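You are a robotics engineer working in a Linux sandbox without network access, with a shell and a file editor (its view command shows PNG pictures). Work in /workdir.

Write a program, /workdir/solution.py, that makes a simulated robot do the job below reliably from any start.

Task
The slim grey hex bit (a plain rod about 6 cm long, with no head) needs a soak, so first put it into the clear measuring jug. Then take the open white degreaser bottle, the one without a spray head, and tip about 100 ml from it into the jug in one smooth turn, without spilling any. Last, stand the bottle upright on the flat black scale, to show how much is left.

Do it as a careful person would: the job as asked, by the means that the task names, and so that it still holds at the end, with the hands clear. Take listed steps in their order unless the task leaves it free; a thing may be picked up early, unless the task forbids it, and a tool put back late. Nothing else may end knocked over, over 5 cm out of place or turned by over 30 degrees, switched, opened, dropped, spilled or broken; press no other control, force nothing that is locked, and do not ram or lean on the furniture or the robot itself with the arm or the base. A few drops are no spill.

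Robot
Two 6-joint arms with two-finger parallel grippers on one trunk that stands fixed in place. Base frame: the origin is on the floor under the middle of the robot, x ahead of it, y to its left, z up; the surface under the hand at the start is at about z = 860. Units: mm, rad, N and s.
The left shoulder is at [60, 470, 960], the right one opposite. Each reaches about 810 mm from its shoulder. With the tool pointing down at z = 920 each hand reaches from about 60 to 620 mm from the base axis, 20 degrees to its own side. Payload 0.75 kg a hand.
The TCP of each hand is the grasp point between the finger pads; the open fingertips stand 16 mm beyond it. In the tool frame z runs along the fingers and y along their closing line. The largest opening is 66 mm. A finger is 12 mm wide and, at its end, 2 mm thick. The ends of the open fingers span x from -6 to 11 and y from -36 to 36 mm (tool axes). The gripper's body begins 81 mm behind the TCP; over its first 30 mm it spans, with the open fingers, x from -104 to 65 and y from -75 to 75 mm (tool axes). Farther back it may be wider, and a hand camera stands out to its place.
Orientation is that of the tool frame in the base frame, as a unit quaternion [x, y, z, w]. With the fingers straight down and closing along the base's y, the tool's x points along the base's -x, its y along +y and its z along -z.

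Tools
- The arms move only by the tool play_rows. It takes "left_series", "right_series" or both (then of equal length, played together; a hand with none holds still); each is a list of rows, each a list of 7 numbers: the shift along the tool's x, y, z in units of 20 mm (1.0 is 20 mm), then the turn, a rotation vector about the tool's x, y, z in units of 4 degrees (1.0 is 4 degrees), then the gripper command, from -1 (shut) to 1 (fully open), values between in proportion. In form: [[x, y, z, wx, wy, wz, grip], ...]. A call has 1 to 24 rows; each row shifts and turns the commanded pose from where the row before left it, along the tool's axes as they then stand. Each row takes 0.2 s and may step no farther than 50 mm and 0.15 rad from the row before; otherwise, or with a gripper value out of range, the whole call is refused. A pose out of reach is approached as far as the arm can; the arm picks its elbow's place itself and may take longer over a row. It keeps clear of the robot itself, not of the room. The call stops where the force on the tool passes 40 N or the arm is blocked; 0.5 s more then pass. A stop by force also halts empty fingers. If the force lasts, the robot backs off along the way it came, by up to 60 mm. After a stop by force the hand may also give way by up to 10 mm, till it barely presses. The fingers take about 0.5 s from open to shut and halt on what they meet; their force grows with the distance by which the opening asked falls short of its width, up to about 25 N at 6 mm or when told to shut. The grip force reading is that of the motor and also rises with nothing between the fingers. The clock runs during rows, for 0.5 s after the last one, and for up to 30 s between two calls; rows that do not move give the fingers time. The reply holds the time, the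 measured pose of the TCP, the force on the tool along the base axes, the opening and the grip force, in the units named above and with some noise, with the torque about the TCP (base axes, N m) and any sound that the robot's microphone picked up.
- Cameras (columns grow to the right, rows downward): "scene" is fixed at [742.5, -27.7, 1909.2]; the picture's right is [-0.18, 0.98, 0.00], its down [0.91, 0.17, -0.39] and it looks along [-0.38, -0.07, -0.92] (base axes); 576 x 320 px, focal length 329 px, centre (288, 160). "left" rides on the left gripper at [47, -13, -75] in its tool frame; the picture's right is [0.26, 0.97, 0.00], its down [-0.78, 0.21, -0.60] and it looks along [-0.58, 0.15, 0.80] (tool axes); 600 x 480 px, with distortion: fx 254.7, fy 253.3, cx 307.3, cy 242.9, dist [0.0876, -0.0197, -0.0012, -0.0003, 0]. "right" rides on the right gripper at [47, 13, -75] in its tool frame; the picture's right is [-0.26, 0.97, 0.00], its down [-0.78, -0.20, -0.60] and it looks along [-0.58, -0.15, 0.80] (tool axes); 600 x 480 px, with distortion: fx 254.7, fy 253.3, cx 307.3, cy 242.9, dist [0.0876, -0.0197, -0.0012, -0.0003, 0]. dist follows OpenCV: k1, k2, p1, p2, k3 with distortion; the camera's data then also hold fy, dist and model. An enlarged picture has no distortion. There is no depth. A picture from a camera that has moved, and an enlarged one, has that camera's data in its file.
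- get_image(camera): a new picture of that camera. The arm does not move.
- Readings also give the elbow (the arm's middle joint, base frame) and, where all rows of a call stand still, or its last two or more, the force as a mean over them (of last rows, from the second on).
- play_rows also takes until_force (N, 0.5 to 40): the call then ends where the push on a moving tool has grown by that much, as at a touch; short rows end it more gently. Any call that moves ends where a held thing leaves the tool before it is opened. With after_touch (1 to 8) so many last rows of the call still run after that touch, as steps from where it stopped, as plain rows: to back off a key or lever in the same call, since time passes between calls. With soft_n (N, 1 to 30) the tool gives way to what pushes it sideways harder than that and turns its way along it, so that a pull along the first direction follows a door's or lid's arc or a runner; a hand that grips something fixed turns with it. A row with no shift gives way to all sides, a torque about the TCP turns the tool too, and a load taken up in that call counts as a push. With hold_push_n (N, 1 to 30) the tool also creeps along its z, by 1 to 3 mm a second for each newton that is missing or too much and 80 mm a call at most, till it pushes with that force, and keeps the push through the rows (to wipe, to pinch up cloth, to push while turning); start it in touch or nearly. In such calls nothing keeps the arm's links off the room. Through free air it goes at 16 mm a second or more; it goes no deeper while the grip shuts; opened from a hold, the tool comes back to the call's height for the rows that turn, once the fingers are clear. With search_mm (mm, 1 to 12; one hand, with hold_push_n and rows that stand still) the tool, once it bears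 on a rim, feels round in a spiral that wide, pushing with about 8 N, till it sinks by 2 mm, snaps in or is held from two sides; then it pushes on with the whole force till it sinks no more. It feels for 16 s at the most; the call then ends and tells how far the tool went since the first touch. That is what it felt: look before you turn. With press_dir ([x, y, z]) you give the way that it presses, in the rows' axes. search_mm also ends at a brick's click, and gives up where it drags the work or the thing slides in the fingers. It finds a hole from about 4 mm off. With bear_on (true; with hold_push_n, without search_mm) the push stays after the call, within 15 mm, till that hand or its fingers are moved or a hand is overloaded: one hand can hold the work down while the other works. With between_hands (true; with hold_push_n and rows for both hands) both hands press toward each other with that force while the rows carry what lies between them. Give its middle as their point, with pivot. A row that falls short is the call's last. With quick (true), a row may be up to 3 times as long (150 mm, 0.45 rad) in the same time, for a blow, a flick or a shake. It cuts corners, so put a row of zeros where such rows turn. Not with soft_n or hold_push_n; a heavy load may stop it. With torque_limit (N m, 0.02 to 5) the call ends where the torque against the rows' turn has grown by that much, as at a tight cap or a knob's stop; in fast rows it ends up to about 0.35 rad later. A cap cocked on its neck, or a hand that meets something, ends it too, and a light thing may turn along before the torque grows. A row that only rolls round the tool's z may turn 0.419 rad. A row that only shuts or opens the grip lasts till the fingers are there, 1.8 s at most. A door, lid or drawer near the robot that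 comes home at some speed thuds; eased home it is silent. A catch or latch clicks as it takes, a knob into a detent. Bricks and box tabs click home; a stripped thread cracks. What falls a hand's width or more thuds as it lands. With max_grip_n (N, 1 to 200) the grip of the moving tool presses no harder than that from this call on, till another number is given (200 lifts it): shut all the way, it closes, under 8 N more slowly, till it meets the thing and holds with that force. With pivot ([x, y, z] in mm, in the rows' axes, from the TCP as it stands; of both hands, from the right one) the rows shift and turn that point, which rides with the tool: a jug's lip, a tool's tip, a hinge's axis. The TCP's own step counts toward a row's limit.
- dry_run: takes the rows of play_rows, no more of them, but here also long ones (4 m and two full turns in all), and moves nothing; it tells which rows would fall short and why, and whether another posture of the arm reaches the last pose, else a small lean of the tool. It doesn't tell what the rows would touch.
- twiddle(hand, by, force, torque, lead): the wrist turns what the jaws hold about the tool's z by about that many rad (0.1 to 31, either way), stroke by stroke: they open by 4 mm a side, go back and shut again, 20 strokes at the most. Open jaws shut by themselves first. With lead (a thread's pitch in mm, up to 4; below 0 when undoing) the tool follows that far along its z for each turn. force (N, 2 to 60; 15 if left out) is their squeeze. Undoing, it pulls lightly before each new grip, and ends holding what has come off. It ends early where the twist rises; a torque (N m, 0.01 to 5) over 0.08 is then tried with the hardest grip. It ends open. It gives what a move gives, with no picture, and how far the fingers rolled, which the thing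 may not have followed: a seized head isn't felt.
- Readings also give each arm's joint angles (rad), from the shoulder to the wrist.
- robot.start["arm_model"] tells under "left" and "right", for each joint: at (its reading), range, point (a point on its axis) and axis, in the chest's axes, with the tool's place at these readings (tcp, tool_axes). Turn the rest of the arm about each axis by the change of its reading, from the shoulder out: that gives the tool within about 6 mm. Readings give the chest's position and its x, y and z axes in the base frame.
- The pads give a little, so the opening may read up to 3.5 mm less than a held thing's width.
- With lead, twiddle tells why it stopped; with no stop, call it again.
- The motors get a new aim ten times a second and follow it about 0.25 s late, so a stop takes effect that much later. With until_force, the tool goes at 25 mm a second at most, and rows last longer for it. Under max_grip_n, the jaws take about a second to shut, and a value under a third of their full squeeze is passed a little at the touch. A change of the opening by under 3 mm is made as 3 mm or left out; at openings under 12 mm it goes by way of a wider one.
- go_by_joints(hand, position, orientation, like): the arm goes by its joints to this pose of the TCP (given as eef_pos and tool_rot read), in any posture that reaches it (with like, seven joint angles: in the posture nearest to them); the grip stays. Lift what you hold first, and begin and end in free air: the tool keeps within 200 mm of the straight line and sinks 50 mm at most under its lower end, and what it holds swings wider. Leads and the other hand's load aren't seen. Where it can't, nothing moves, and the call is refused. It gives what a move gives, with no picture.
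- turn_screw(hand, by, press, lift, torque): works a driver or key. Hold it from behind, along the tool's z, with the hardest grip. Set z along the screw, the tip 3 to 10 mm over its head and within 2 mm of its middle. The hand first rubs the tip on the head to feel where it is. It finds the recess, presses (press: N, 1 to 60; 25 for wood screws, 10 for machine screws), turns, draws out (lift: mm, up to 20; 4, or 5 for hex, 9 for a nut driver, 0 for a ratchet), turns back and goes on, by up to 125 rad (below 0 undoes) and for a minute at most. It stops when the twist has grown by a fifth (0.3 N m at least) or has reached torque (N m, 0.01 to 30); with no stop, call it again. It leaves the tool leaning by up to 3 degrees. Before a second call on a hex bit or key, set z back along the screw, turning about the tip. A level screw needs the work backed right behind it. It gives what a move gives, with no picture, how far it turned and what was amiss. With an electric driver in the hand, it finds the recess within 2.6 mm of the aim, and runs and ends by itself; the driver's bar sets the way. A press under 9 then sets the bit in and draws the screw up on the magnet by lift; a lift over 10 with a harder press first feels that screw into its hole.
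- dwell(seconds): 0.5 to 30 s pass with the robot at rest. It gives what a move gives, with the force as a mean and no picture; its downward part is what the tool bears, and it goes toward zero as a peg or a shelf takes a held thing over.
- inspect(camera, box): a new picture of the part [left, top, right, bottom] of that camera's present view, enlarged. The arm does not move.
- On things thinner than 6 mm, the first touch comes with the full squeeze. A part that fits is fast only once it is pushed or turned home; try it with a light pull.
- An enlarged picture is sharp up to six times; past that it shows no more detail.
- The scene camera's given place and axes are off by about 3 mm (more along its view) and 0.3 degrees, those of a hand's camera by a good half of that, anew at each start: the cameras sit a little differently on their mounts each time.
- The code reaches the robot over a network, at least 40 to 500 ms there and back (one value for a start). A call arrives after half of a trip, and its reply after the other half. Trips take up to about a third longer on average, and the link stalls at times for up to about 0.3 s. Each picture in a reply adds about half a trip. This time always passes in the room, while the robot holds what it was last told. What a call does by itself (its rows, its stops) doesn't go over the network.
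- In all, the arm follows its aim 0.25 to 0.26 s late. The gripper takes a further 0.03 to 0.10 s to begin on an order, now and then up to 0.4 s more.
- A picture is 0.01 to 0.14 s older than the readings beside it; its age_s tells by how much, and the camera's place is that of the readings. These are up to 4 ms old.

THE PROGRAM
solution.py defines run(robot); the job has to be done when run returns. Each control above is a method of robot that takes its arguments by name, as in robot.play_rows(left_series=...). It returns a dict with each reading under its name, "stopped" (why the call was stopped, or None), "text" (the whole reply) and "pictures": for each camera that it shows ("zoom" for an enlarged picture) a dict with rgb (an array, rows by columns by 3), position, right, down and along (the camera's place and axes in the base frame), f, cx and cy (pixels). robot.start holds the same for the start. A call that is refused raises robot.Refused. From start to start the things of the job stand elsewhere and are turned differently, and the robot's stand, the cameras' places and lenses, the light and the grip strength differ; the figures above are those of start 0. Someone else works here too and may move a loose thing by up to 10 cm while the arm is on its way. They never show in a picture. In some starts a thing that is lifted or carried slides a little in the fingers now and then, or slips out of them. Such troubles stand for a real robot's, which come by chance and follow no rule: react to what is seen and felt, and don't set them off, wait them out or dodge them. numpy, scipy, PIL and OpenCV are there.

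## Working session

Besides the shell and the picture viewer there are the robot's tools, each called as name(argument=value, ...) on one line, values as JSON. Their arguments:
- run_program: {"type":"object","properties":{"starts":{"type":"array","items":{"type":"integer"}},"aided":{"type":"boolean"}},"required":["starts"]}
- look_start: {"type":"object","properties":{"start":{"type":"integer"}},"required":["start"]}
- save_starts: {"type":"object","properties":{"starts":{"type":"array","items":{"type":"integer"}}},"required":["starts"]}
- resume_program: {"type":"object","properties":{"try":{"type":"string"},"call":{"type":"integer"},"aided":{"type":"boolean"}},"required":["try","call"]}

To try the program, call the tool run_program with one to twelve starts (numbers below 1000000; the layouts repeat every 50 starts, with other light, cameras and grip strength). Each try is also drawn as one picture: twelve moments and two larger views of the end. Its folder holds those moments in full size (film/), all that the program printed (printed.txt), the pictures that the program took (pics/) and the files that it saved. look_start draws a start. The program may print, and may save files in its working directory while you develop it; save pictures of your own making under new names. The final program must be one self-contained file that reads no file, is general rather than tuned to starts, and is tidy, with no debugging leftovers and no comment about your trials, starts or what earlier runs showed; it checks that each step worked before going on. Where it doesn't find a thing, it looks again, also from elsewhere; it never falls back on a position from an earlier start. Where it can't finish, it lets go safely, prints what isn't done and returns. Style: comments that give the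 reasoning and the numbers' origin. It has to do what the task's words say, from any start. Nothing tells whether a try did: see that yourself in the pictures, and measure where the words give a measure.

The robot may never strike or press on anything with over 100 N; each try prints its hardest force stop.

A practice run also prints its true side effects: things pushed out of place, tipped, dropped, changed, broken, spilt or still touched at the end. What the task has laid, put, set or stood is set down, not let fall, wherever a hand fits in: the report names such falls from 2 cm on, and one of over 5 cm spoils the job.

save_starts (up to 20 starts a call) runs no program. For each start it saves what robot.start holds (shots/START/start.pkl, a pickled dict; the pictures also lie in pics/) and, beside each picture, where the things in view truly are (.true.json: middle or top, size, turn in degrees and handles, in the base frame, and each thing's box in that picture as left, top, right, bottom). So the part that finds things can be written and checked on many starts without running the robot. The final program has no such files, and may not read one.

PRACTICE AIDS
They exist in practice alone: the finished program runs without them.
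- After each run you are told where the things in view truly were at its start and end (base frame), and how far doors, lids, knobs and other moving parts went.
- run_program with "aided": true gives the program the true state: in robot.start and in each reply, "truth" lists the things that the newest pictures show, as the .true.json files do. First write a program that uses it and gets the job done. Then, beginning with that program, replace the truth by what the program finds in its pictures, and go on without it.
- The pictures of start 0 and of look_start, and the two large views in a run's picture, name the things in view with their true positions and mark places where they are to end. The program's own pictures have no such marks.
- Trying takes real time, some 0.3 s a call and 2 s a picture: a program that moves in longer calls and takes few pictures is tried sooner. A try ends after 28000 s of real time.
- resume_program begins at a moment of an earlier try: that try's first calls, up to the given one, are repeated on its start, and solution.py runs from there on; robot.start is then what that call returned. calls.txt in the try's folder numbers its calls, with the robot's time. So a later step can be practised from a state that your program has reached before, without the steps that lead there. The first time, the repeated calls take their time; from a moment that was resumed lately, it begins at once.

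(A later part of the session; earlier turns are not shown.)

```bash
cd /workdir && ls && wc -l src/*.py && cat src/a_head.py src/b_vision.py
```

```text
__pycache__
dev
pics
runs
shots
solution.py
src
src_bak_020
start0
tab.py
   76 src/a_head.py
  511 src/b_vision.py
   81 src/b_zliquid.py
  215 src/c_arm.py
  363 src/d_room.py
  641 src/e_job.py
   20 src/f_run.py
 1907 total
"""Put the hex bit into the jug, pour 100 ml of degreaser on it, stand the bottle on the scale.

Units: mm, ml, s, and rad unless a name or comment says degrees. Places are in the base frame as
the fixed scene camera sees it. The joint readings miss the true hand by degrees, so each hand is
located in that same frame by matching the wood grain in its own picture with a map of the bench.
"""
import copy
import itertools
import time
from collections import namedtuple

import cv2
import numpy as np
from scipy.ndimage import correlate1d, gaussian_filter1d
from scipy.optimize import least_squares
from scipy.spatial import cKDTree
from scipy.spatial.transform import Rotation

BENCH = 860.0  # height of the bench top, from the robot's description
UP = np.array([0.0, 0.0, 1.0])

# A place and the three axes (columns) of a thing or a tool; both may carry leading array axes.
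Pose = namedtuple("Pose", "at axes")


class Trouble(Exception):
    """A step did not work out; the job looks again and repeats it."""


def norm(v):
    return np.linalg.norm(v, axis=-1)


def unit(v):
    return v / (norm(v)[..., None] + 1e-12)


def turn(vector):
    """The rotation matrices of rotation vectors."""
    vector = np.asarray(vector, float)
    return Rotation.from_rotvec(vector.reshape(-1, 3)).as_matrix().reshape(vector.shape + (3,))


def turn_of(matrix):
    """The rotation vectors of rotation matrices."""
    return Rotation.from_matrix(matrix.reshape(-1, 3, 3)).as_rotvec().reshape(matrix.shape[:-1])


def about(axis, angle):
    """Rotations about the x (0), y (1) or z (2) axis."""
    return turn(np.multiply.outer(angle, np.eye(3)[axis]))


def place(pose, points):
    """Points given in a pose's own axes, in the base frame."""
    return np.asarray(pose.at)[..., None, :] + points @ np.swapaxes(pose.axes, -1, -2)


def standing(x, y, heading=0.0):
    """The pose of a thing that rests on the bench."""
    return Pose(np.array([x, y, BENCH]), about(2, heading))


def heading_of(vector):
    return np.arctan2(vector[..., 1], vector[..., 0])


def tilt_of(pose):
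    return np.arctan2(norm(pose.axes[:2, 2]), pose.axes[2, 2])


def level(heading):
    """The level unit vector with that heading."""
    return np.stack([np.cos(heading), np.sin(heading), np.zeros(np.shape(heading))], -1)


# ------------------------------------------------------------------------------------- pictures

class View:
    """A picture together with the camera that took it."""

    def __init__(self, picture):
        self.rgb = np.ascontiguousarray(picture["rgb"])
        self.at = np.array(picture["position"], float)
        u, _, vt = np.linalg.svd(np.c_[picture["right"], picture["down"], picture["along"]])
        self.axes = u @ vt  # the given axes are rounded, so not quite at right angles
        self.focal = np.array([picture["f"], picture.get("fy") or picture["f"]], float)
        self.centre = np.array([picture["cx"], picture["cy"]]) - 0.5  # pixel corner to pixel middle
        self.lens = None if picture.get("dist") is None else np.array(picture["dist"], float)

    @property
    def size(self):
        return np.array(self.rgb.shape[1::-1])

    def project(self, points):
        d = (np.asarray(points, float) - self.at) @ self.axes
        depth = np.maximum(d[..., 2], 1e-3)
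        x, y = d[..., 0] / depth, d[..., 1] / depth
        if self.lens is not None:
            k1, k2, p1, p2, _ = self.lens
            r2 = np.minimum(x * x + y * y, 3.0)  # the polynomial folds back outside the picture
            gain = 1 + k1 * r2 + k2 * r2 * r2
            x, y = (x * gain + 2 * p1 * x * y + p2 * (r2 + 2 * x * x),
                    y * gain + p1 * (r2 + 2 * y * y) + 2 * p2 * x * y)
        return np.stack([x, y], -1) * self.focal + self.centre

    def rays(self, pixels):
        xy = (np.reshape(pixels, (-1, 2)) - self.centre) / self.focal
        if self.lens is not None:
            xy = cv2.undistortPoints(xy[:, None], np.eye(3), self.lens)[:, 0]
        return unit(np.c_[xy, np.ones(len(xy))] @ self.axes.T).reshape(np.shape(pixels)[:-1] + (3,))

    def shows(self, pixels, margin=1):
        return np.all((pixels > margin) & (pixels < self.size - 1 - margin), -1)

    def moved(self, shift, rotation):
        """The same picture, as taken from a camera that is shifted and turned by so much."""
        other = copy.copy(self)
        other.at, other.axes = self.at + shift, rotation @ self.axes
        return other

    def box_round(self, point, radius):
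        """A box for the zoom, of the picture's own shape, that holds a ball round the point."""
        half = radius * self.focal[1] / norm(point - self.at) * self.size / self.size[1]
        half = np.clip(half, self.size / 12, self.size / 2)  # a zoom is sharp up to six times
        middle = np.clip(self.project(point), half, self.size - half)
        return [int(round(v)) for v in np.r_[middle - half, middle + half]]


def sample(image, pixels):
    """The image's values between its pixels; remap takes no side over 32767, hence the folding."""
    flat = np.asarray(pixels, np.float32).reshape(-1, 2)
    folded = np.r_[flat, np.zeros((-len(flat) % 1024, 2), np.float32)].reshape(-1, 1024, 2)
    values = cv2.remap(image, folded, None, cv2.INTER_LINEAR, borderMode=cv2.BORDER_REPLICATE)
    return values.reshape((-1,) + image.shape[2:])[:len(flat)].reshape(np.shape(pixels)[:-1] + image.shape[2:])


def blur(image, sigma):
    return cv2.GaussianBlur(image.astype(np.float32), (0, 0), sigma)


def tones(rgb, sigma):
    """Lightness, warmth (red over blue) and greenness, as logarithms: light and colour cast then
    only add a constant to each."""
    red, green, blue = np.moveaxis(np.log(blur(rgb, sigma) + 6), -1, 0)
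    return np.dstack([(red + green + blue) / 3, red - blue, green - (red + blue) / 2])


def edge_tones(rgb, sigma):
    """Tones weighed for finding edges: colour tells things apart where shading does not."""
    return tones(rgb, sigma) * np.float32([0.55, 1.4, 2.3])


def stitch(whole, tiles, gain=3):
    """One enlarged picture from a camera's overlapping zooms."""
    big = copy.copy(whole)
    big.focal, big.centre = whole.focal * gain, (whole.centre + 0.5) * gain - 0.5
    coarse = cv2.resize(whole.rgb, None, fx=gain, fy=gain, interpolation=cv2.INTER_CUBIC).astype(np.float32)
    total, weight = 1e-3 * coarse, np.full(coarse.shape[:2] + (1,), 1e-3, np.float32)
    size = total.shape[1::-1]
    for tile in tiles:
        scale = big.focal / tile.focal
        warp = np.c_[np.diag(scale), big.centre - scale * tile.centre]
        ramps = [np.clip(np.minimum(np.arange(n), np.arange(n)[::-1]) / 30, 0, 1) for n in tile.size[::-1]]
        fade = cv2.warpAffine(np.outer(*ramps).astype(np.float32), warp, size)[..., None]
        part = fade * cv2.warpAffine(tile.rgb, warp, size, flags=cv2.INTER_CUBIC, borderMode=cv2.BORDER_REPLICATE)
        total += part * (fade * coarse).sum((0, 1)) / part.sum((0, 1))  # each zoom has its own exposure
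        weight += fade
    big.rgb = np.clip(total / weight, 0, 255).astype(np.uint8)
    return big


class Sheet:
    """A level grid onto which pictures are laid flat: rows run along x, columns along y."""

    def __init__(self, low, high, step):
        self.low, self.step = np.array(low, float), step
        self.xy = np.stack(np.meshgrid(*(np.arange(a, b, step) for a, b in zip(low, high)), indexing="ij"), -1)

    def points(self, height=0.0):
        return np.dstack([self.xy, np.full(self.xy.shape[:2], BENCH + height)])

    def lay(self, view, image, height=0.0):
        """The image on the plane that far over the bench, and which cells it covers."""
        pixels = view.project(self.points(height))
        return sample(image, pixels), view.shows(pixels)

    def read(self, image, points):
        return sample(image, ((points[..., :2] - self.low) / self.step)[..., ::-1])

    def peaks(self, score, count, apart):
        """The best places, each so far from the better ones, as (row, column) pairs."""
        score = score.copy()
        for _ in range(count):
            cell = np.unravel_index(score.argmax(), score.shape)
            yield cell
            score[norm(self.xy - self.xy[cell]) < apart] = -np.inf


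# The part of the bench that the hands and their cameras can cover.
BENCH_AREA = (150, -640), (910, 640)


# ------------------------------------------------------------------- the bench as the reference

def wood_tone(view):
    """The tones of the bench top: the commonest warm colour where the picture looks down on it."""
    rays = view.rays(np.dstack(np.meshgrid(*(np.arange(0, n, 6) for n in view.size))))
    tone = tones(view.rgb[::6, ::6], 0.5)[rays[..., 2] < -0.3]
    warm = tone[(tone[:, 1] > 0.12) & (tone[:, 0] > 3.2)]
    if len(warm) < 20:
        return np.full(3, 9.0)  # like nothing in any picture
    counts, edges = np.histogram(warm[:, 1], np.arange(0.12, 1.3, 0.02))
    commonest = edges[np.convolve(counts, np.hanning(9), "same").argmax()] + 0.01
    return np.median(warm[np.abs(warm[:, 1] - commonest) < 0.1], axis=0)


def wood_mask(rgb, valid, wood):
    """Where bare bench shows; the limits span its planks, stains and soft shadows."""
    mask = valid & np.all(np.abs(tones(rgb, 1.2) - wood) < [0.6, 0.16, 0.06], -1)
    mask = cv2.morphologyEx(mask.astype(np.uint8), cv2.MORPH_CLOSE, np.ones((3, 3), np.uint8))
    return cv2.erode(mask, np.ones((7, 7), np.uint8)) > 0


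def grain(lightness, mask, fine, wide):
    """The wood's pattern between two scales, with nothing from outside the mask."""
    mask = mask.astype(np.float32)
    sharp, smooth = (blur(lightness * mask, s) / (blur(mask, s) + 1e-4) for s in (fine, wide))
    return np.clip(sharp - smooth, -0.1, 0.1) * mask


class BenchMap:
    """The bench top from above, made from the scene camera's stitched zooms."""

    PATCH = 12  # half a patch in cells of 2 mm: wider than a plank, yet hardly bent by 6 degrees

    def __init__(self, view):
        fine = Sheet(*BENCH_AREA, 1)
        rgb, valid = fine.lay(view, view.rgb)
        wood = wood_mask(rgb, valid, wood_tone(view))
        self.sheet = Sheet(*BENCH_AREA, 2)
        self.wood = wood[::2, ::2]
        self.score = 0  # DEV
        self.grain = np.ascontiguousarray(grain(tones(rgb, 0.3)[..., 0], wood, 2, 14)[::2, ::2])

    def locate(self, view, doubt):
        """The shift and rotation that put a hand's camera where it truly is, or None.

        doubt scales the search: 1 covers the 6 degrees and the millimetres that readings miss by."""
        pixels = np.dstack(np.meshgrid(*(np.arange(2, n, 4) for n in view.size)))
        steep = (view.rays(pixels)[..., 2] < -0.3).astype(np.uint8)  # flatter rays smear the grain
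        wood = wood_mask(view.rgb, cv2.resize(steep, tuple(view.size)) > 0, wood_tone(view))
        image = np.dstack([tones(view.rgb, 0.6)[..., 0], wood.astype(np.float32)])
        spread = np.array([8, 8, 8, 0.04, 0.04, 0.04])
        shift, rotation, score = np.zeros(3), np.eye(3), 0.0
        for reach, scale in ((int(30 * doubt), doubt), (6, 0.2)):
            guess = view.moved(shift, rotation)
            patches = self._match_patches(guess, image, reach)
            if patches is None:
                return None
            step, score = self._best_step(guess, *patches, spread * scale)
            shift, rotation = shift + step[:3], turn(step[3:]) @ rotation
        self.score = score  # DEV
        # The score is a mean squared correlation: about 0.1 by chance, 0.3 to 0.8 when in place.
        return (shift, rotation) if score > 0.22 else None

    def _match_patches(self, view, image, reach):
        """For each patch of bare wood: its place, its weight and how well it fits at each offset."""
        flat, valid = self.sheet.lay(view, image)
        mask = (valid & (flat[..., 1] > 0.99)).astype(np.float32)
        pattern = grain(flat[..., 0], mask, 1, 7)
        padded = np.pad(self.grain, reach)
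        half, found = self.PATCH, []
        for i, j in itertools.product(*(range(half, n - half, half) for n in mask.shape)):
            own = np.s_[i - half:i + half, j - half:j + half]
            cover = mask[own].mean()
            if cover < 0.4 or self.wood[own].mean() < 0.1:
                continue
            around = padded[i - half:i + half + 2 * reach, j - half:j + half + 2 * reach]
            energy = np.maximum(cv2.matchTemplate(around ** 2, mask[own], cv2.TM_CCORR), 0) + 0.03
            fit = cv2.matchTemplate(around, pattern[own], cv2.TM_CCORR)
            fit /= np.sqrt(energy * ((pattern[own] ** 2).sum() + 0.01))
            found.append((np.r_[self.sheet.xy[i, j], BENCH], cover, np.maximum(fit, 0) ** 2))
        found = sorted(found, key=lambda patch: norm(patch[0] - view.at) / patch[1])[:400]  # near and whole ones
        return [np.array(column) for column in zip(*found)] if len(found) >= 20 else None

    def _best_step(self, view, places, weights, fits, spread):
        """The camera's step that suits all patches best. Grain repeats, so there are many false
        peaks: a population of trial steps is bred rather than one of them improved."""
        rays = places - view.at
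        weights = weights * np.clip(-unit(rays)[:, 2] / 0.6, 0, 1) ** 2
        width = fits.shape[1]
        stack = fits.reshape(-1, width).astype(np.float32)

        def scores(steps):
            turned = rays @ np.swapaxes(turn(steps[:, 3:]), 1, 2)
            eyes = view.at + steps[:, None, :3]
            hits = eyes + turned * ((BENCH - eyes[..., 2:]) / np.minimum(turned[..., 2:], -1))
            cells = (hits - places)[..., :2] / self.sheet.step + width // 2
            within = np.all((cells >= 0) & (cells <= width - 1), -1)
            cells[..., 0] += np.arange(len(places)) * width
            return (sample(stack, cells[..., ::-1]) * within) @ weights - 0.02 * ((steps / spread) ** 2).sum(1)

        random = np.random.default_rng(0)
        steps = random.normal(size=(int(100 * width), 6)) * spread
        values = scores(steps)
        for generation in range(25):
            kept = np.argsort(-values)[:max(40, 5 * width - 20 * generation)]
            a, b, c = steps[kept][random.integers(len(kept), size=(3, 600))]
            bred = a + (b - c) * random.uniform(0.1, 0.8, (600, 1)) + random.normal(size=(600, 6)) * spread / 100
            steps, values = np.r_[steps[kept], bred], np.r_[values[kept], scores(bred)]
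        return steps[values.argmax()], values.max() / weights.sum()


# ------------------------------------------------------------------------- shapes of the things
# All sizes were measured on the things in enlarged pictures. Origins lie on the surface under them.

BIT_LENGTH, BIT_THICKNESS = 60.0, 10.0  # along its own x
SCALE_HALF, SCALE_TOP, PAN_AHEAD = np.array([108.0, 83.0]), 18.0, 18.0  # the display takes the near end
JUG_HEIGHT, JUG_RIM, JUG_BASE, JUG_FLOOR = 145.0, 59.0, 48.5, 4.0  # the handle is along its own x
JUG_HANDLE_END, JUG_HANDLE_HALF, JUG_SPOUT_END = 101.0, 11.0, 71.0
BOTTLE_HEIGHT, BOTTLE_RADIUS, NECK_RADIUS, MOUTH_RADIUS = 188.0, 35.0, 14.0, 12.6
FLANGE_HEIGHT, FLANGE_RADIUS = 171.0, 16.9  # a green ring, 2 mm thick, at the foot of the neck
BOTTLE_PROFILE = np.array([(0, 31), (2, 34), (6, 35), (127, 35), (131, 34.6), (135, 33.4),
                           (166, 14.8), (169, 14), (188, 14)], float).T  # heights, radii


def bottle_radius(height):
    return np.interp(height, *BOTTLE_PROFILE, left=0, right=0)


def ring(radius, height, count):
    """Points and tangents of a level circle."""
    angles = np.arange(count) * 2 * np.pi / count
    return radius * level(angles) + height * UP, level(angles + np.pi / 2)


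def stroke(start, end, count):
    """Points and tangents of a straight edge."""
    points = np.linspace(start, end, count).astype(float)
    return points, np.tile(unit(points[-1] - points[0]), (count, 1))


def joined(parts):
    return tuple(np.concatenate(column) for column in zip(*parts))


def flanks(eye, heights, radii, slopes):
    """Where the sight lines from the eye graze an upright round body, on both sides."""
    cosine = (radii + slopes * (eye[2] - heights)) / max(norm(eye[:2]), 1e-3)
    real = np.abs(cosine) < 1
    parts = []
    for side in (1, -1):
        outward = level(heading_of(eye) + side * np.arccos(cosine[real]))
        parts.append((radii[real, None] * outward + heights[real, None] * UP, slopes[real, None] * outward + UP))
    return parts


def bottle_outline(eye):
    """The bottle's edges that show from the eye, in its own axes."""
    heights = np.r_[10:126:4, 136:166:2.5, 175:187:2]
    slopes = bottle_radius(heights + 0.5) - bottle_radius(heights - 0.5)
    parts = flanks(eye, heights, bottle_radius(heights), slopes)
    outward, tangents = ring(1, 0, 40)
    for low, high in ((127, 135), (0.2, 6)):  # the rounded shoulder and foot, seen end on
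        heights = np.linspace(low, high, 17)
        radii = bottle_radius(heights)
        skin = outward[:, None] * radii[:, None] + heights[:, None] * UP
        facing = ((outward[:, None] - np.gradient(radii, heights)[:, None] * UP) * (eye - skin)).sum(-1)
        grazed = facing[:, 1:] * facing[:, :-1] < 0
        parts.append((skin[np.arange(40), grazed.argmax(1)][grazed.any(1)], tangents[grazed.any(1)]))
    near = outward @ unit(eye * [1, 1, 0])
    parts.append((FLANGE_RADIUS * outward + (FLANGE_HEIGHT - 0.8 * np.sign(near))[:, None] * UP, tangents))
    parts.append(((NECK_RADIUS * outward + (FLANGE_HEIGHT + 0.9) * UP)[near > 0.3], tangents[near > 0.3]))
    parts.append(((NECK_RADIUS * outward + BOTTLE_HEIGHT * UP)[near < 0], tangents[near < 0]))
    parts.append(ring(MOUTH_RADIUS + 0.1, BOTTLE_HEIGHT, 30))
    points, tangents = joined(parts)
    sight = points[:, None] + unit(eye - points)[:, None] * np.r_[2:30:2, 30:200:6][:, None]
    hidden = np.any(norm(sight[..., :2]) < bottle_radius(sight[..., 2]) - 1, axis=1)
    return points[~hidden], tangents[~hidden]


def jug_outline(eye):
    """Rim with spout, base, flanks and handle top of the jug; being clear, it hides none of them."""
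    angles = np.linspace(-np.pi, np.pi, 90, endpoint=False)
    radii = JUG_RIM + (JUG_SPOUT_END - JUG_RIM) * np.exp(-((np.pi - np.abs(angles)) / 0.35) ** 2)
    rim = radii[:, None] * level(angles) + (JUG_HEIGHT - 1) * UP
    heights = np.arange(10.0, 110, 8)
    slopes = np.full(len(heights), (JUG_RIM - JUG_BASE) / JUG_HEIGHT)
    handle = [stroke((63, y, 130), (90, y, 128), 8) for y in (JUG_HANDLE_HALF, -JUG_HANDLE_HALF)]
    return joined([(rim, np.roll(rim, -1, 0) - np.roll(rim, 1, 0)), ring(JUG_BASE, 2, 40), *handle,
                   *flanks(eye, heights, JUG_BASE + slopes * heights, slopes)])


def scale_outline(eye):
    """The straight parts of the scale's top edge."""
    x, y = SCALE_HALF
    return joined([stroke((s * x, 20 - y, SCALE_TOP), (s * x, y - 20, SCALE_TOP), 20) for s in (1, -1)] +
                  [stroke((20 - x, s * y, SCALE_TOP), (x - 20, s * y, SCALE_TOP), 28) for s in (1, -1)])


# --------------------------------------------------------------------------- finding the things

def seen_edges(view, pose, points, tangents):
    """The pixels of outline points, and the directions across the outline there."""
    pixels = view.project(place(pose, points))
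    along = unit(view.project(place(pose, points + 0.1 * unit(tangents))) - pixels)
    return pixels, along[..., ::-1] * [1, -1]


def fit_edges(view, outline, pose, slack, reach=5.0, hinge=0.0, free=None):
    """Moves a shape until its outline lies on the picture's edges.

    slack tells how far it may plausibly shift along and turn about the base axes; turns are about
    the point that lies `hinge` up its own z. Returns the pose and the share of the outline found."""
    slack = np.array(slack, float) + 1e-6
    pivot = pose.at + hinge * pose.axes[:, 2]
    per_mm = view.focal[0] / norm(pivot - view.at)
    tone = edge_tones(view.rgb, max(0.8, 0.2 * per_mm))

    def stepped(step):
        rotation = turn(step[3:] * slack[3:])
        return Pose(pivot + step[:3] * slack[:3] + rotation @ (pose.at - pivot), rotation @ pose.axes)

    step, share = np.zeros(6), 0.0
    for width in np.geomspace(reach, 0.8, 8):
        now = stepped(step)
        points, tangents = outline((view.at - now.at) @ now.axes)
        pixels, across = seen_edges(view, now, points, tangents)
        usable = view.shows(pixels, 3)
        if free is not None:
            usable &= sample(free, pixels) > 0.9
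        if usable.mean() < 0.3:
            return now, 0.0
        points, pixels, across = points[usable], pixels[usable], across[usable]
        offsets, strength = nearest_edges(tone, pixels, across, max(2.5, width * per_mm), max(0.8, per_mm / 4))

        def misses(trial):
            return (((view.project(place(stepped(trial), points)) - pixels) * across).sum(1) - offsets) / per_mm

        before = misses(step)
        slopes = np.stack([(misses(step + d) - before) * 100 for d in np.eye(6) / 100], 1)
        change, tolerance = np.zeros(6), max(0.3 * width, 0.5 / per_mm)
        for _ in range(6):  # least squares that take ever less notice of stray edges
            weights = strength / (1 + ((before + slopes @ change) / tolerance) ** 2) ** 2 / (2 * tolerance) ** 2
            change = -np.linalg.solve((slopes.T * weights) @ slopes + np.eye(6), (slopes.T * weights) @ before + step)
        step = step + change
        share = np.mean((np.abs(misses(step)) < max(1.0, 0.8 / per_mm)) * strength)
    return stepped(step), share


def nearest_edges(tone, pixels, across, width, half_step):
    """For each pixel, the offset to a near and clear edge along `across`, and its strength (0 to 1)."""
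    offsets = np.linspace(-width, width, 2 * int(1.5 * width) + 1)
    line = pixels[:, None] + offsets[:, None] * across[:, None]
    rise = norm(sample(tone, line + half_step * across[:, None]) - sample(tone, line - half_step * across[:, None]))
    peak = (rise[:, 1:-1] >= rise[:, :-2]) & (rise[:, 1:-1] > rise[:, 2:])
    merit = peak * (rise / (rise + 0.1) * np.exp(-0.85 * (offsets / width) ** 2))[:, 1:-1]
    rows, best = np.arange(len(pixels)), merit.argmax(1)
    a, b, c = (rise[rows, best + k] for k in range(3))
    between = np.clip(0.5 * (a - c) / np.minimum(a - 2 * b + c, -1e-9), -0.5, 0.5)
    return offsets[best + 1] + between * (offsets[1] - offsets[0]), np.clip(b / 0.08, 0, 1) * peak[rows, best]


def edge_directions(tone):
    """Each pixel's edge direction as a doubled angle, alike for faint and for strong edges."""
    gradient = cv2.Sobel(tone, -1, 1, 0, scale=1 / 8) + 1j * cv2.Sobel(tone, -1, 0, 1, scale=1 / 8)
    doubled = (gradient ** 2).sum(-1) / ((np.abs(gradient) ** 2).sum(-1) + 0.015 ** 2)
    return np.dstack([doubled.real, doubled.imag]).astype(np.float32)


def outline_score(view, directions, pose, outline):
    """How well the picture's edges run along an outline: 0 by chance, up to 1."""
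    pixels, across = seen_edges(view, pose, *outline((view.at - pose.at) @ pose.axes))
    doubled = np.stack([across[:, 0] ** 2 - across[:, 1] ** 2, 2 * across[:, 0] * across[:, 1]], 1)
    return np.mean((sample(directions, pixels) * doubled).sum(1) * view.shows(pixels))


def shows_in_place(view, pose, outline):
    """Whether enough of a thing's outline shows within a few mm of where it should be."""
    fitted, share = fit_edges(view, outline, pose, (3, 3, 1, 0, 0, 0.03), reach=4)
    score = outline_score(view, edge_directions(edge_tones(view.rgb, 1.0)), fitted, outline)
    NOTE("in place", fitted.at - pose.at, share, score)
    return score > 0.33 and norm(fitted.at - pose.at) < 8


def circle_scores(view, sheet, radius, height):
    """For each cell, how well edges run round a level circle above it. Straight grain cancels out."""
    rgb, valid = sheet.lay(view, view.rgb, height)
    directions = edge_directions(edge_tones(rgb, 0.9)) * valid[..., None]
    cells = np.arange(-int(radius + 4), int(radius + 4) + 1, sheet.step)
    spot = cells + 1j * cells[:, None]
    band = np.exp(-0.5 * ((np.abs(spot) - radius) / 1.2) ** 2)
    kernel = band / band.sum() * np.exp(2j * np.angle(spot))
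    return cv2.filter2D(directions[..., 0], -1, kernel.real) + cv2.filter2D(directions[..., 1], -1, kernel.imag)


def oblong_scores(sheet, image, half, border, headings):
    """For each cell, how well the image is 1 in a rectangle round it and 0 along all four sides,
    and the rectangle's best heading. The worst end counts, so that a cable is no rod."""
    reach = int((norm(half) + 2 * border) / sheet.step)
    cells = np.arange(-reach, reach + 1) * sheet.step
    scores = []
    for heading in headings:
        spots = np.stack(np.meshgrid(cells, cells, indexing="ij"), -1) @ about(2, heading)[:2, :2]

        def mean_over(middle, size):
            kernel = np.clip((size - np.abs(spots - middle)) / sheet.step + 0.5, 0, 1).prod(-1)
            return cv2.filter2D(image, -1, kernel / kernel.sum())

        ends = [mean_over((s * (half[0] + border), 0), (border / 2, half[1] + border)) for s in (1, -1)]
        sides = [mean_over((0, s * (half[1] + border)), (half[0], border / 2)) for s in (1, -1)]
        scores.append(mean_over((0, 0), half) - 2 * np.maximum(*ends) - (sides[0] + sides[1]) / 2)
    return np.max(scores, 0), headings[np.argmax(scores, 0)]


def greyness(view, sheet, height):
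    """Per cell: 0 for the wood's colour up to 1 for none, and the lightness against the wood's."""
    rgb, valid = sheet.lay(view, view.rgb, height)
    tone, wood = tones(rgb, 0.7), wood_tone(view)
    grey = np.clip((wood[1] - tone[..., 1] - 0.1) / 0.25, 0, 1)  # wood is about 0.5 warmer than grey
    return (grey * valid).astype(np.float32), tone[..., 0] - wood[0]


# Each finder searches an area ((x, y) low, (x, y) high) of the bench and gives a pose or None.

def find_jug(view, area):
    sheet = Sheet(*area, 1)
    score = circle_scores(view, sheet, JUG_RIM, JUG_HEIGHT - 1) + circle_scores(view, sheet, JUG_BASE - 1, 3) / 2
    cell = next(sheet.peaks(score, 1, 0))
    directions = edge_directions(edge_tones(view.rgb, 0.9))
    jug = max((standing(*sheet.xy[cell], heading) for heading in np.radians(np.arange(0, 360, 3))),
              key=lambda pose: outline_score(view, directions, pose, jug_outline))
    jug, _ = fit_edges(view, jug_outline, jug, (5, 5, 0, 0, 0, 0.1), reach=3)
    NOTE("jug", jug.at, score[cell], outline_score(view, directions, jug, jug_outline))
    return jug if score[cell] > 0.5 and outline_score(view, directions, jug, jug_outline) > 0.35 else None


def find_bottle(view, area, raised=0.0):
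    """Only the open bottle has a round mouth, ring and shoulder at these heights."""
    sheet = Sheet(*area, 1)
    grey, lightness = greyness(view, sheet, raised + 150)
    circles = (MOUTH_RADIUS + 0.4, BOTTLE_HEIGHT), (FLANGE_RADIUS, FLANGE_HEIGHT), (BOTTLE_RADIUS - 0.3, 130)
    score = blur(grey * (lightness > -0.35), 14) + sum(circle_scores(view, sheet, r, raised + z) for r, z in circles) / 2
    guesses = [shifted(standing(*sheet.xy[cell]), raised * UP) for cell in sheet.peaks(score, 3, 40)]
    fits = [fit_edges(view, bottle_outline, guess, (5, 5, 0, 0, 0, 0), reach=3, hinge=150) for guess in guesses
            if view.shows(view.project(guess.at + 150 * UP), 20)]
    bottle, share = max(fits, key=lambda fit: fit[1], default=(standing(0, 0), 0))
    NOTE("bottle", bottle.at, [f[1] for f in fits])
    return bottle if share > 0.52 else None


def find_scale(view, area):
    sheet = Sheet(*area, 4)
    grey, lightness = greyness(view, sheet, SCALE_TOP)
    dark = np.maximum(0.7 * grey, lightness < -0.7).astype(np.float32)  # its gloss may look light grey
    score, headings = oblong_scores(sheet, dark, SCALE_HALF, 10, np.radians(np.arange(-90, 90, 5)))
    cell = next(sheet.peaks(score, 1, 0))
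    scale, share = fit_edges(view, scale_outline, standing(*sheet.xy[cell], headings[cell]),
                             (5, 5, 0, 0, 0, 0.1), reach=8)
    NOTE("scale", scale.at, score[cell], share)
    return scale if score[cell] > 0.3 and share > 0.4 else None


def find_bit(view, area, least=0.68):
    """The grey rod of the bit's size that lies by itself; a bolt's shank is thinner and fills less."""
    sheet = Sheet(*area, 1)
    grey, _ = greyness(view, sheet, BIT_THICKNESS / 2)
    half = np.array([BIT_LENGTH, BIT_THICKNESS]) / 2
    score, headings = oblong_scores(sheet, grey, half, 5, np.radians(np.arange(-90, 90, 6)))
    cell = next(sheet.peaks(score, 1, 0))
    NOTE("bit", sheet.xy[cell], [score[c] for c in sheet.peaks(score, 3, 40)])
    return standing(*sheet.xy[cell], headings[cell]) if score[cell] > least else None


def finger_outline(gap):
    """The dark edges of both fingers as the hand's camera sees them, in the tool's axes."""
    parts = []
    for side in (1, -1):
        for start, end, count in (((0.3, 0, 15.9), (5.8, 0, 15.9), 10),  # the tip
                                  ((-2.8, 0.4, 12.3), (-16.5, 4.1, -26), 16),  # the pad's far edge
                                  ((8.2, 5.0, 12.9), (13.8, 16.3, -14), 16)):  # the finger's back
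            ends = (np.array([start, end]) + [0, gap / 2, 0]) * [1, side, 1]
            parts.append(stroke(*ends, count))
    return joined(parts)
```

```bash
cd /workdir && cat src/b_zliquid.py src/c_arm.py
```

```text
# ----------------------------------------------------------------------------------- the liquid

BORE, BOTTLE_FLOOR, NECK_FOOT = 34.0, 2.0, 169.0  # the bottle inside; its wall is 1 mm thick
JUG_BORE, JUG_TAPER = JUG_BASE - 1.5, (JUG_RIM - JUG_BASE) / JUG_HEIGHT  # the jug inside


def tint(rgb):
    """Green over red, as a logarithm: the degreaser takes the red out of whatever lies behind it."""
    smooth = np.log(blur(rgb, 1.0) + 6)
    return smooth[..., 1] - smooth[..., 0]


def rise(profiles, half):
    """Along the first axis, the mean of so many values after each place less that of those before."""
    return correlate1d(profiles, np.r_[[-1] * half, 0, [1] * half] / half, axis=0, mode="nearest")


def read_fill(view, bottle):
    """The ml in the upright bottle, from the liquid's edge on the far wall as it shows through the
    mouth; or None."""
    eye = (view.at - bottle.at) @ bottle.axes
    heights = np.arange(130, 5, -0.5)
    wall = BORE * level(heading_of(-eye) + np.linspace(-0.5, 0.5, 41)) + heights[:, None, None] * UP
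    shows = np.all([norm((eye + (wall - eye) * (z - eye[2]) / (wall[..., 2:] - eye[2]))[..., :2]) < MOUTH_RADIUS - 1
                    for z in (NECK_FOOT, BOTTLE_HEIGHT)], 0)
    rows = shows.sum(1) > 8
    if rows.sum() < 40:
        return None
    profile = (sample(tint(view.rgb), view.project(place(bottle, wall))) * shows)[rows].sum(1) / shows[rows].sum(1)
    steps = rise(profile, 10)
    NOTE("fill", heights[rows][steps.argmax()], steps.max(), heights[rows][[0, -1]])
    return np.pi * BORE ** 2 * (heights[rows][steps.argmax()] - BOTTLE_FLOOR) / 1000 if steps.max() > 0.025 else None


def tilt_keeping(volume):
    """The tilt at which just so many ml lie below the mouth's lower lip."""
    height, across = np.meshgrid(np.arange(BOTTLE_FLOOR + 1, BOTTLE_HEIGHT, 2), np.arange(-BORE, BORE, 0.5) + 0.25)
    cells = 2 * np.sqrt(np.maximum((bottle_radius(height) - 1) ** 2 - across ** 2, 0)) / 1000
    tilts = np.radians(np.arange(110, 40, -1))
    kept = [cells[(height - BOTTLE_HEIGHT) * np.cos(t) < (across - MOUTH_RADIUS) * np.sin(t)].sum() for t in tilts]
    return np.interp(volume, kept, tilts)


def read_jug(view, jug):
    """The ml in the jug, seen from the side. The pool's depth is taken between its own lower edge
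    and its surface all round the wall, so that neither the camera's error nor waves count much."""
    heights = np.arange(-8, 36, 0.25)
    bore = JUG_BORE + JUG_TAPER * np.maximum(heights, 0)
    arc = level(heading_of(jug.at - view.at) + np.linspace(-1.1, 1.1, 80)) * bore[:, None, None]
    far, near = view.project(jug.at + np.array([arc, -arc]) + heights[:, None, None] * UP)
    tinted, greenness = tint(view.rgb), tones(view.rgb, 1.0)[..., 2]

    def edge(image, wall, sign):
        """At each height, the share of the wall along which the image clearly rises (1) or falls (-1)."""
        return np.clip(sign * rise(sample(image, wall), 8) / 0.25, 0, 1).mean(1)

    def middle(strength):
        """The middle of the highest hump, which waves make wide."""
        peak = heights[gaussian_filter1d(strength, 4).argmax()]
        near_peak = np.abs(heights - peak) < 3
        return np.average(heights[near_peak], weights=(strength[near_peak] - strength[near_peak].min()) ** 2 + 1e-9)

    floor = edge(tinted, near, 1) * (heights < 12)
    NOTE("floor", floor.max())
    if floor.max() < 0.35:
        return 0.0
    surface = (edge(tinted, far, -1) + edge(greenness, near, -1)) * (heights > middle(floor) + 1)
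    depth = middle(surface) - middle(floor)
    NOTE("gauge", middle(floor), floor.max(), surface.max())
    return np.pi * (JUG_BORE + JUG_TAPER * (JUG_FLOOR + depth / 2)) ** 2 * depth / 1000


def trend(volumes, period):
    """The present volume and flow (ml/s) from the last 2.5 s of readings. Each is good to some 4 ml;
    what they leave open is filled in from the flow that the tilt was chosen for, 13 +- 5 ml/s."""
    volumes = volumes[-max(3, int(2.5 / period)):]
    ages = period * np.arange(len(volumes))[::-1]
    rows = np.r_[np.c_[np.ones(len(ages)), -ages] / 4, [[0, 1 / 5]]]
    return np.linalg.lstsq(rows, np.r_[np.divide(volumes, 4), 13 / 5], rcond=None)[0]
# ----------------------------------------------------------------------------------------- arms

# From robot.start["arm_model"]. Joints: turn, shoulder, elbow, forearm roll, wrist bend, tool roll.
UPPER_ARM, FOREARM, HAND_LENGTH = np.array([60.0, 0.0, 300.0]), 300.0, 200.0
# The wrist stays bent one way, away from the straight posture in which both rolls would race. The
# elbow stays bent too: near straight, its friction reads as a force that stops the arm in free air.
JOINT_RANGE = np.array([(-3.05, 3.05), (-1.0, 1.22), (0.63, 3.1), (-3.05, 3.05), (0.16, 2.19), (-3.05, 3.05)]).T
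SPARE_SHARES = np.array([1, 1, 3.4, 1, 1, 1])  # at long reach, a few mm take much of the elbow's range
PARKED = np.array([0.0, -0.34, 1.58, 0.0, 1.9, 0.0])  # hand down, 30 cm over the bench, off to its side
LOOKING_DOWN = np.array([0.0, 0.0, 1.15, 0.0, 1.75, 0.0])  # postures of the right arm, as high as that
LOOKING_AHEAD = np.array([0.0, -0.2, 1.75, -1.2, 0.7, -2.0])
MIRROR = np.array([-1, 1, 1, -1, 1, -1])
FULL_GAP = 66.0


def arm_points(shoulder, joints):
    """Elbow, wrist and tool pose for joint angles."""
    q = np.moveaxis(joints, -1, 0)
    elbow = shoulder + about(2, q[0]) @ about(1, q[1]) @ UPPER_ARM
    forearm = about(2, q[0]) @ about(1, q[1] + q[2])
    wrist = elbow + FOREARM * forearm[..., 2]
    axes = forearm @ about(2, q[3]) @ about(1, q[4]) @ about(2, q[5])
    return elbow, wrist, Pose(wrist + HAND_LENGTH * axes[..., 2], axes)


def arm_joints(shoulder, pose):
    """Joint angles for tool poses, elbow up. Out of reach the elbow comes out straight, so out of range."""
    wrist = pose.at - HAND_LENGTH * pose.axes[..., 2] - shoulder
    span, upper = norm(wrist), norm(UPPER_ARM)
    slope = np.arctan2(norm(wrist[..., :2]), wrist[..., 2])
    at_shoulder = np.arccos(np.clip((upper ** 2 + span ** 2 - FOREARM ** 2) / (2 * upper * span), -1, 1))
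    at_wrist = np.arccos(np.clip((FOREARM ** 2 + span ** 2 - upper ** 2) / (2 * FOREARM * span), -1, 1))
    lean, forearm = slope - at_shoulder - np.arctan2(UPPER_ARM[0], UPPER_ARM[2]), slope + at_wrist
    m = np.swapaxes(about(2, heading_of(wrist)) @ about(1, forearm), -1, -2) @ pose.axes
    return np.stack([heading_of(wrist), lean, forearm - lean, heading_of(m[..., 2]),
                     np.arccos(np.clip(m[..., 2, 2], -1, 1)), np.arctan2(m[..., 2, 1], -m[..., 2, 0])], -1)


def tool_axes(heading, pitch, roll):
    """A tool that points along a heading and so far below level; at roll 0 its camera is underneath."""
    return about(2, heading) @ about(1, np.pi / 2 + np.asarray(pitch)) @ about(2, roll)


def between(start, end, step=8.0, lever=150.0):
    """Poses along the straight way from one pose to another; a turn counts as its arc at the lever's end."""
    rotation = turn_of(end.axes @ start.axes.T)
    shares = np.linspace(0, 1, 2 + int(max(norm(end.at - start.at), lever * norm(rotation)) / step))[:, None]
    return Pose(start.at + shares * (end.at - start.at), turn(shares * rotation) @ start.axes)


def shifted(pose, shift):
    return Pose(pose.at + shift, pose.axes)


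class Arm:
    """One arm. Its poses are the true ones: the readings, corrected by what its camera has seen."""

    # How far the zero of each joint and the shoulder's place (rad, mm) are likely to be off.
    LIKELY_ERRORS = np.array([0.02, 0.02, 0.02, 0.05, 0.03, 0.05, 7, 7, 2])

    def __init__(self, robot, side):
        self.robot, self.side = robot, side
        self.shoulder = np.array([60.0, 470.0 if side == "left" else -470.0, 960.0])
        self.reply = robot.start
        self.aim = self.read_pose  # the commanded pose, from which the next row counts
        self.opening = FULL_GAP  # the commanded gap
        self.errors = np.zeros(9)
        self.sightings = []  # joint readings, each with the place and axes that the tool truly had
        self.mount = None  # where the camera truly sits, against its given place, in tool axes
        self.caution = 1.0  # the share of the usual room that plans leave to obstacles and joint limits
        self.way_out = None  # in a tight place, the pose from which the hand came in
        # Friction and weight: how far each joint's command must lead it to move it down and up.
        self.lead = np.array([(-3, -36, -6, -5, -5, -4), (3, 0, 6, 5, 5, 4)]) / 1000

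    def reading(self, name):
        return self.reply[f"{self.side}_{name}"]

    @property
    def gap(self):
        return self.reading("finger_gap")

    @property
    def read_pose(self):
        return Pose(np.array(self.reading("eef_pos"), float), Rotation.from_quat(self.reading("tool_rot")).as_matrix())

    @property
    def pose(self):
        return self.true_pose(self.solve(self.read_pose), self.errors)

    @property
    def joints(self):
        return self.solve(self.pose)

    def tool(self, joints):
        return arm_points(self.shoulder, joints)[2]

    def solve(self, poses):
        return arm_joints(self.shoulder, poses)

    def true_pose(self, read_joints, errors):
        return shifted(self.tool(read_joints + errors[:6]), errors[6:])

    def as_read(self, joints):
        """The joint readings at which the tool truly stands where these joints would put it."""
        return self.solve(shifted(self.tool(joints), -self.errors[6:])) - self.errors[:6]

    def reaches(self, joints, spare=0.07):
        """Whether the joints stay in range; the spare is for the command's lead and later corrections."""
        read, spare = self.as_read(joints), min(spare, spare * self.caution) * SPARE_SHARES
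        return np.all((read > JOINT_RANGE[0] + spare) & (read < JOINT_RANGE[1] - spare), -1)

    def can_follow(self, path, spare=0.07):
        return self.reaches(path, spare).all() and np.abs(np.diff(path, axis=0)).max(initial=0) < 0.4

    def sighted_at(self, pose):
        """Fits the errors to all sightings, each good to about 1 mm and 0.2 degrees; the last counts most."""
        self.sightings.append((self.solve(self.read_pose), *pose))
        read, at, axes = map(np.array, zip(*self.sightings))
        weights = np.r_[[0.5] * (len(at) - 1), 1][:, None]

        def misses(scaled):
            tool = self.true_pose(read, scaled * self.LIKELY_ERRORS)
            return np.r_[(np.c_[at - tool.at, 300 * turn_of(axes @ tool.axes.swapaxes(1, 2))] * weights).ravel(), scaled]

        self.errors = least_squares(misses, self.errors / self.LIKELY_ERRORS, loss="soft_l1", f_scale=1.5).x * self.LIKELY_ERRORS

    def view(self, picture):
        """A picture of this hand, with the camera where it is believed to be."""
        view, read, true = View(picture), self.read_pose, self.pose
        local = (view.at - read.at) @ read.axes + (0 if self.mount is None else self.mount)
        return view.moved(true.at + true.axes @ local - view.at, true.axes @ read.axes.T)

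    def play(self, aims, **options):
        """Sends commanded poses as rows, with more in between where a row may not step so far."""
        aims = [Pose(*part) for last, aim in zip([self.aim, *aims], aims) for part in [*zip(*between(last, aim, 48, 330))][1:]]
        for first in range(0, len(aims), 24):
            batch = aims[first:first + 24]
            rows = [[*map(float, (aim.at - last.at) @ last.axes / 20),
                     *map(float, np.degrees(turn_of(last.axes.T @ aim.axes)) / 4), 2 * self.opening / FULL_GAP - 1]
                    for last, aim in zip([self.aim, *batch], batch)]
            self.reply, self.aim = self.robot.play_rows(**{f"{self.side}_series": rows}, **options), batch[-1]
            FORCE(self)
            if self.reply["stopped"]:
                self.aim = self.read_pose  # a stop leaves the command where the hand is
                raise Trouble(f"the {self.side} hand was stopped: {self.reply['stopped']}")
            if np.abs(self.solve(self.aim) - self.solve(self.read_pose))[:3].max() > 0.16:
                self.settle_at(self.solve(self.read_pose))
                raise Trouble(f"the {self.side} arm fell short of its way")

    def settle_at(self, read_joints):
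        """A move by the robot's own planner, after which the command is known again."""
        self.aim = self.tool(read_joints)
        mirror = MIRROR if self.side == "left" else 1  # the left arm counts its turns the other way
        self.reply = self.robot.go_by_joints(hand=self.side, position=self.aim.at.tolist(),
                                             orientation=Rotation.from_matrix(self.aim.axes).as_quat().tolist(),
                                             like=np.insert(read_joints * mirror, 2, 0).tolist())

    def step_through(self, stations, pressing=False):
        """Moves to one posture a row, each joint led by what it needs for its direction. Unless the
        hand is pressing on something, what a joint then lacks shows the lead for the next time."""
        if not self.reaches(stations, -0.02).all():
            raise Trouble(f"the way is out of the {self.side} arm's reach")
        before, stations = self.solve(self.read_pose), self.as_read(stations)
        lead, aims, sense = self.solve(self.aim) - before, [], np.zeros(6)
        for last, station in zip([before, *stations], stations):
            sense = np.where(np.abs(station - last) > 0.001, np.sign(station - last), sense)
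            wanted = np.where(sense > 0, self.lead[1], np.where(sense < 0, self.lead[0], lead))
            lead = lead + np.clip(wanted - lead, -0.02, 0.02) if len(stations) > 1 else wanted
            aims.append(self.tool(station + lead))
        self.play(aims)
        after = self.solve(self.read_pose)
        moved, short = (after - before) * sense > 0.002, stations[-1] - after
        for j in () if pressing else np.flatnonzero(sense):
            upward = int(sense[j] > 0)
            change = np.clip(lead[j] + short[j] - self.lead[upward, j], -0.02, 0.02)
            self.lead[upward, j] += change
            self.lead[1 - upward, j] += change / 2 * moved[j]
        self.lead.sort(axis=0)  # friction never helps
        LEAD(self, sense, short)

    def follow(self, path, step=25.0, pressing=False):
        """Moves along a path of joint angles, easing in and out, by about `step` mm a row at most."""
        if not self.can_follow(path, -0.02):
            raise Trouble(f"the way is out of the {self.side} arm's reach")
        poses = self.tool(path)
        turns = norm(turn_of(poses.axes[1:] @ np.swapaxes(poses.axes[:-1], 1, 2)))
        way = np.r_[0, np.cumsum(np.maximum(norm(np.diff(poses.at, axis=0)), 230 * turns) + 1e-9)]
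        count = int(way[-1] / step + min(3, way[-1] / 8)) + 1
        pace = np.minimum(np.minimum(np.arange(count) + 1, count - np.arange(count)), 4)
        stations = np.stack([np.interp(np.cumsum(pace) / pace.sum() * way[-1], way, q) for q in path.T], 1)
        self.step_through(stations, pressing)

    def line_to(self, pose, step=15.0, within=None, pressing=False):
        """Moves the tool straight to a pose; with `within`, creeps on till it is that near."""
        for _ in range(4 if within else 1):
            self.follow(self.solve(between(self.pose, pose)), step, pressing)
            if within and norm(self.pose.at - pose.at) < within:
                break
        NOTE("line", self.side, self.pose.at - pose.at, np.degrees(turn_of(self.pose.axes @ pose.axes.T)), _)

    def back_out(self):
        """Leaves a tight place by the straight way on which the hand came in."""
        way_out, self.way_out = self.way_out, None
        if way_out is not None:
            self.line_to(way_out)

    def ease(self):
        """Takes the strain off the joints, which otherwise creep on by some millimetres."""
        self.play([self.tool(self.solve(self.read_pose) + self.lead.mean(0))])

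    def grip(self, opening, **options):
        self.opening = opening
        self.play([self.aim] * 4, **options)
```

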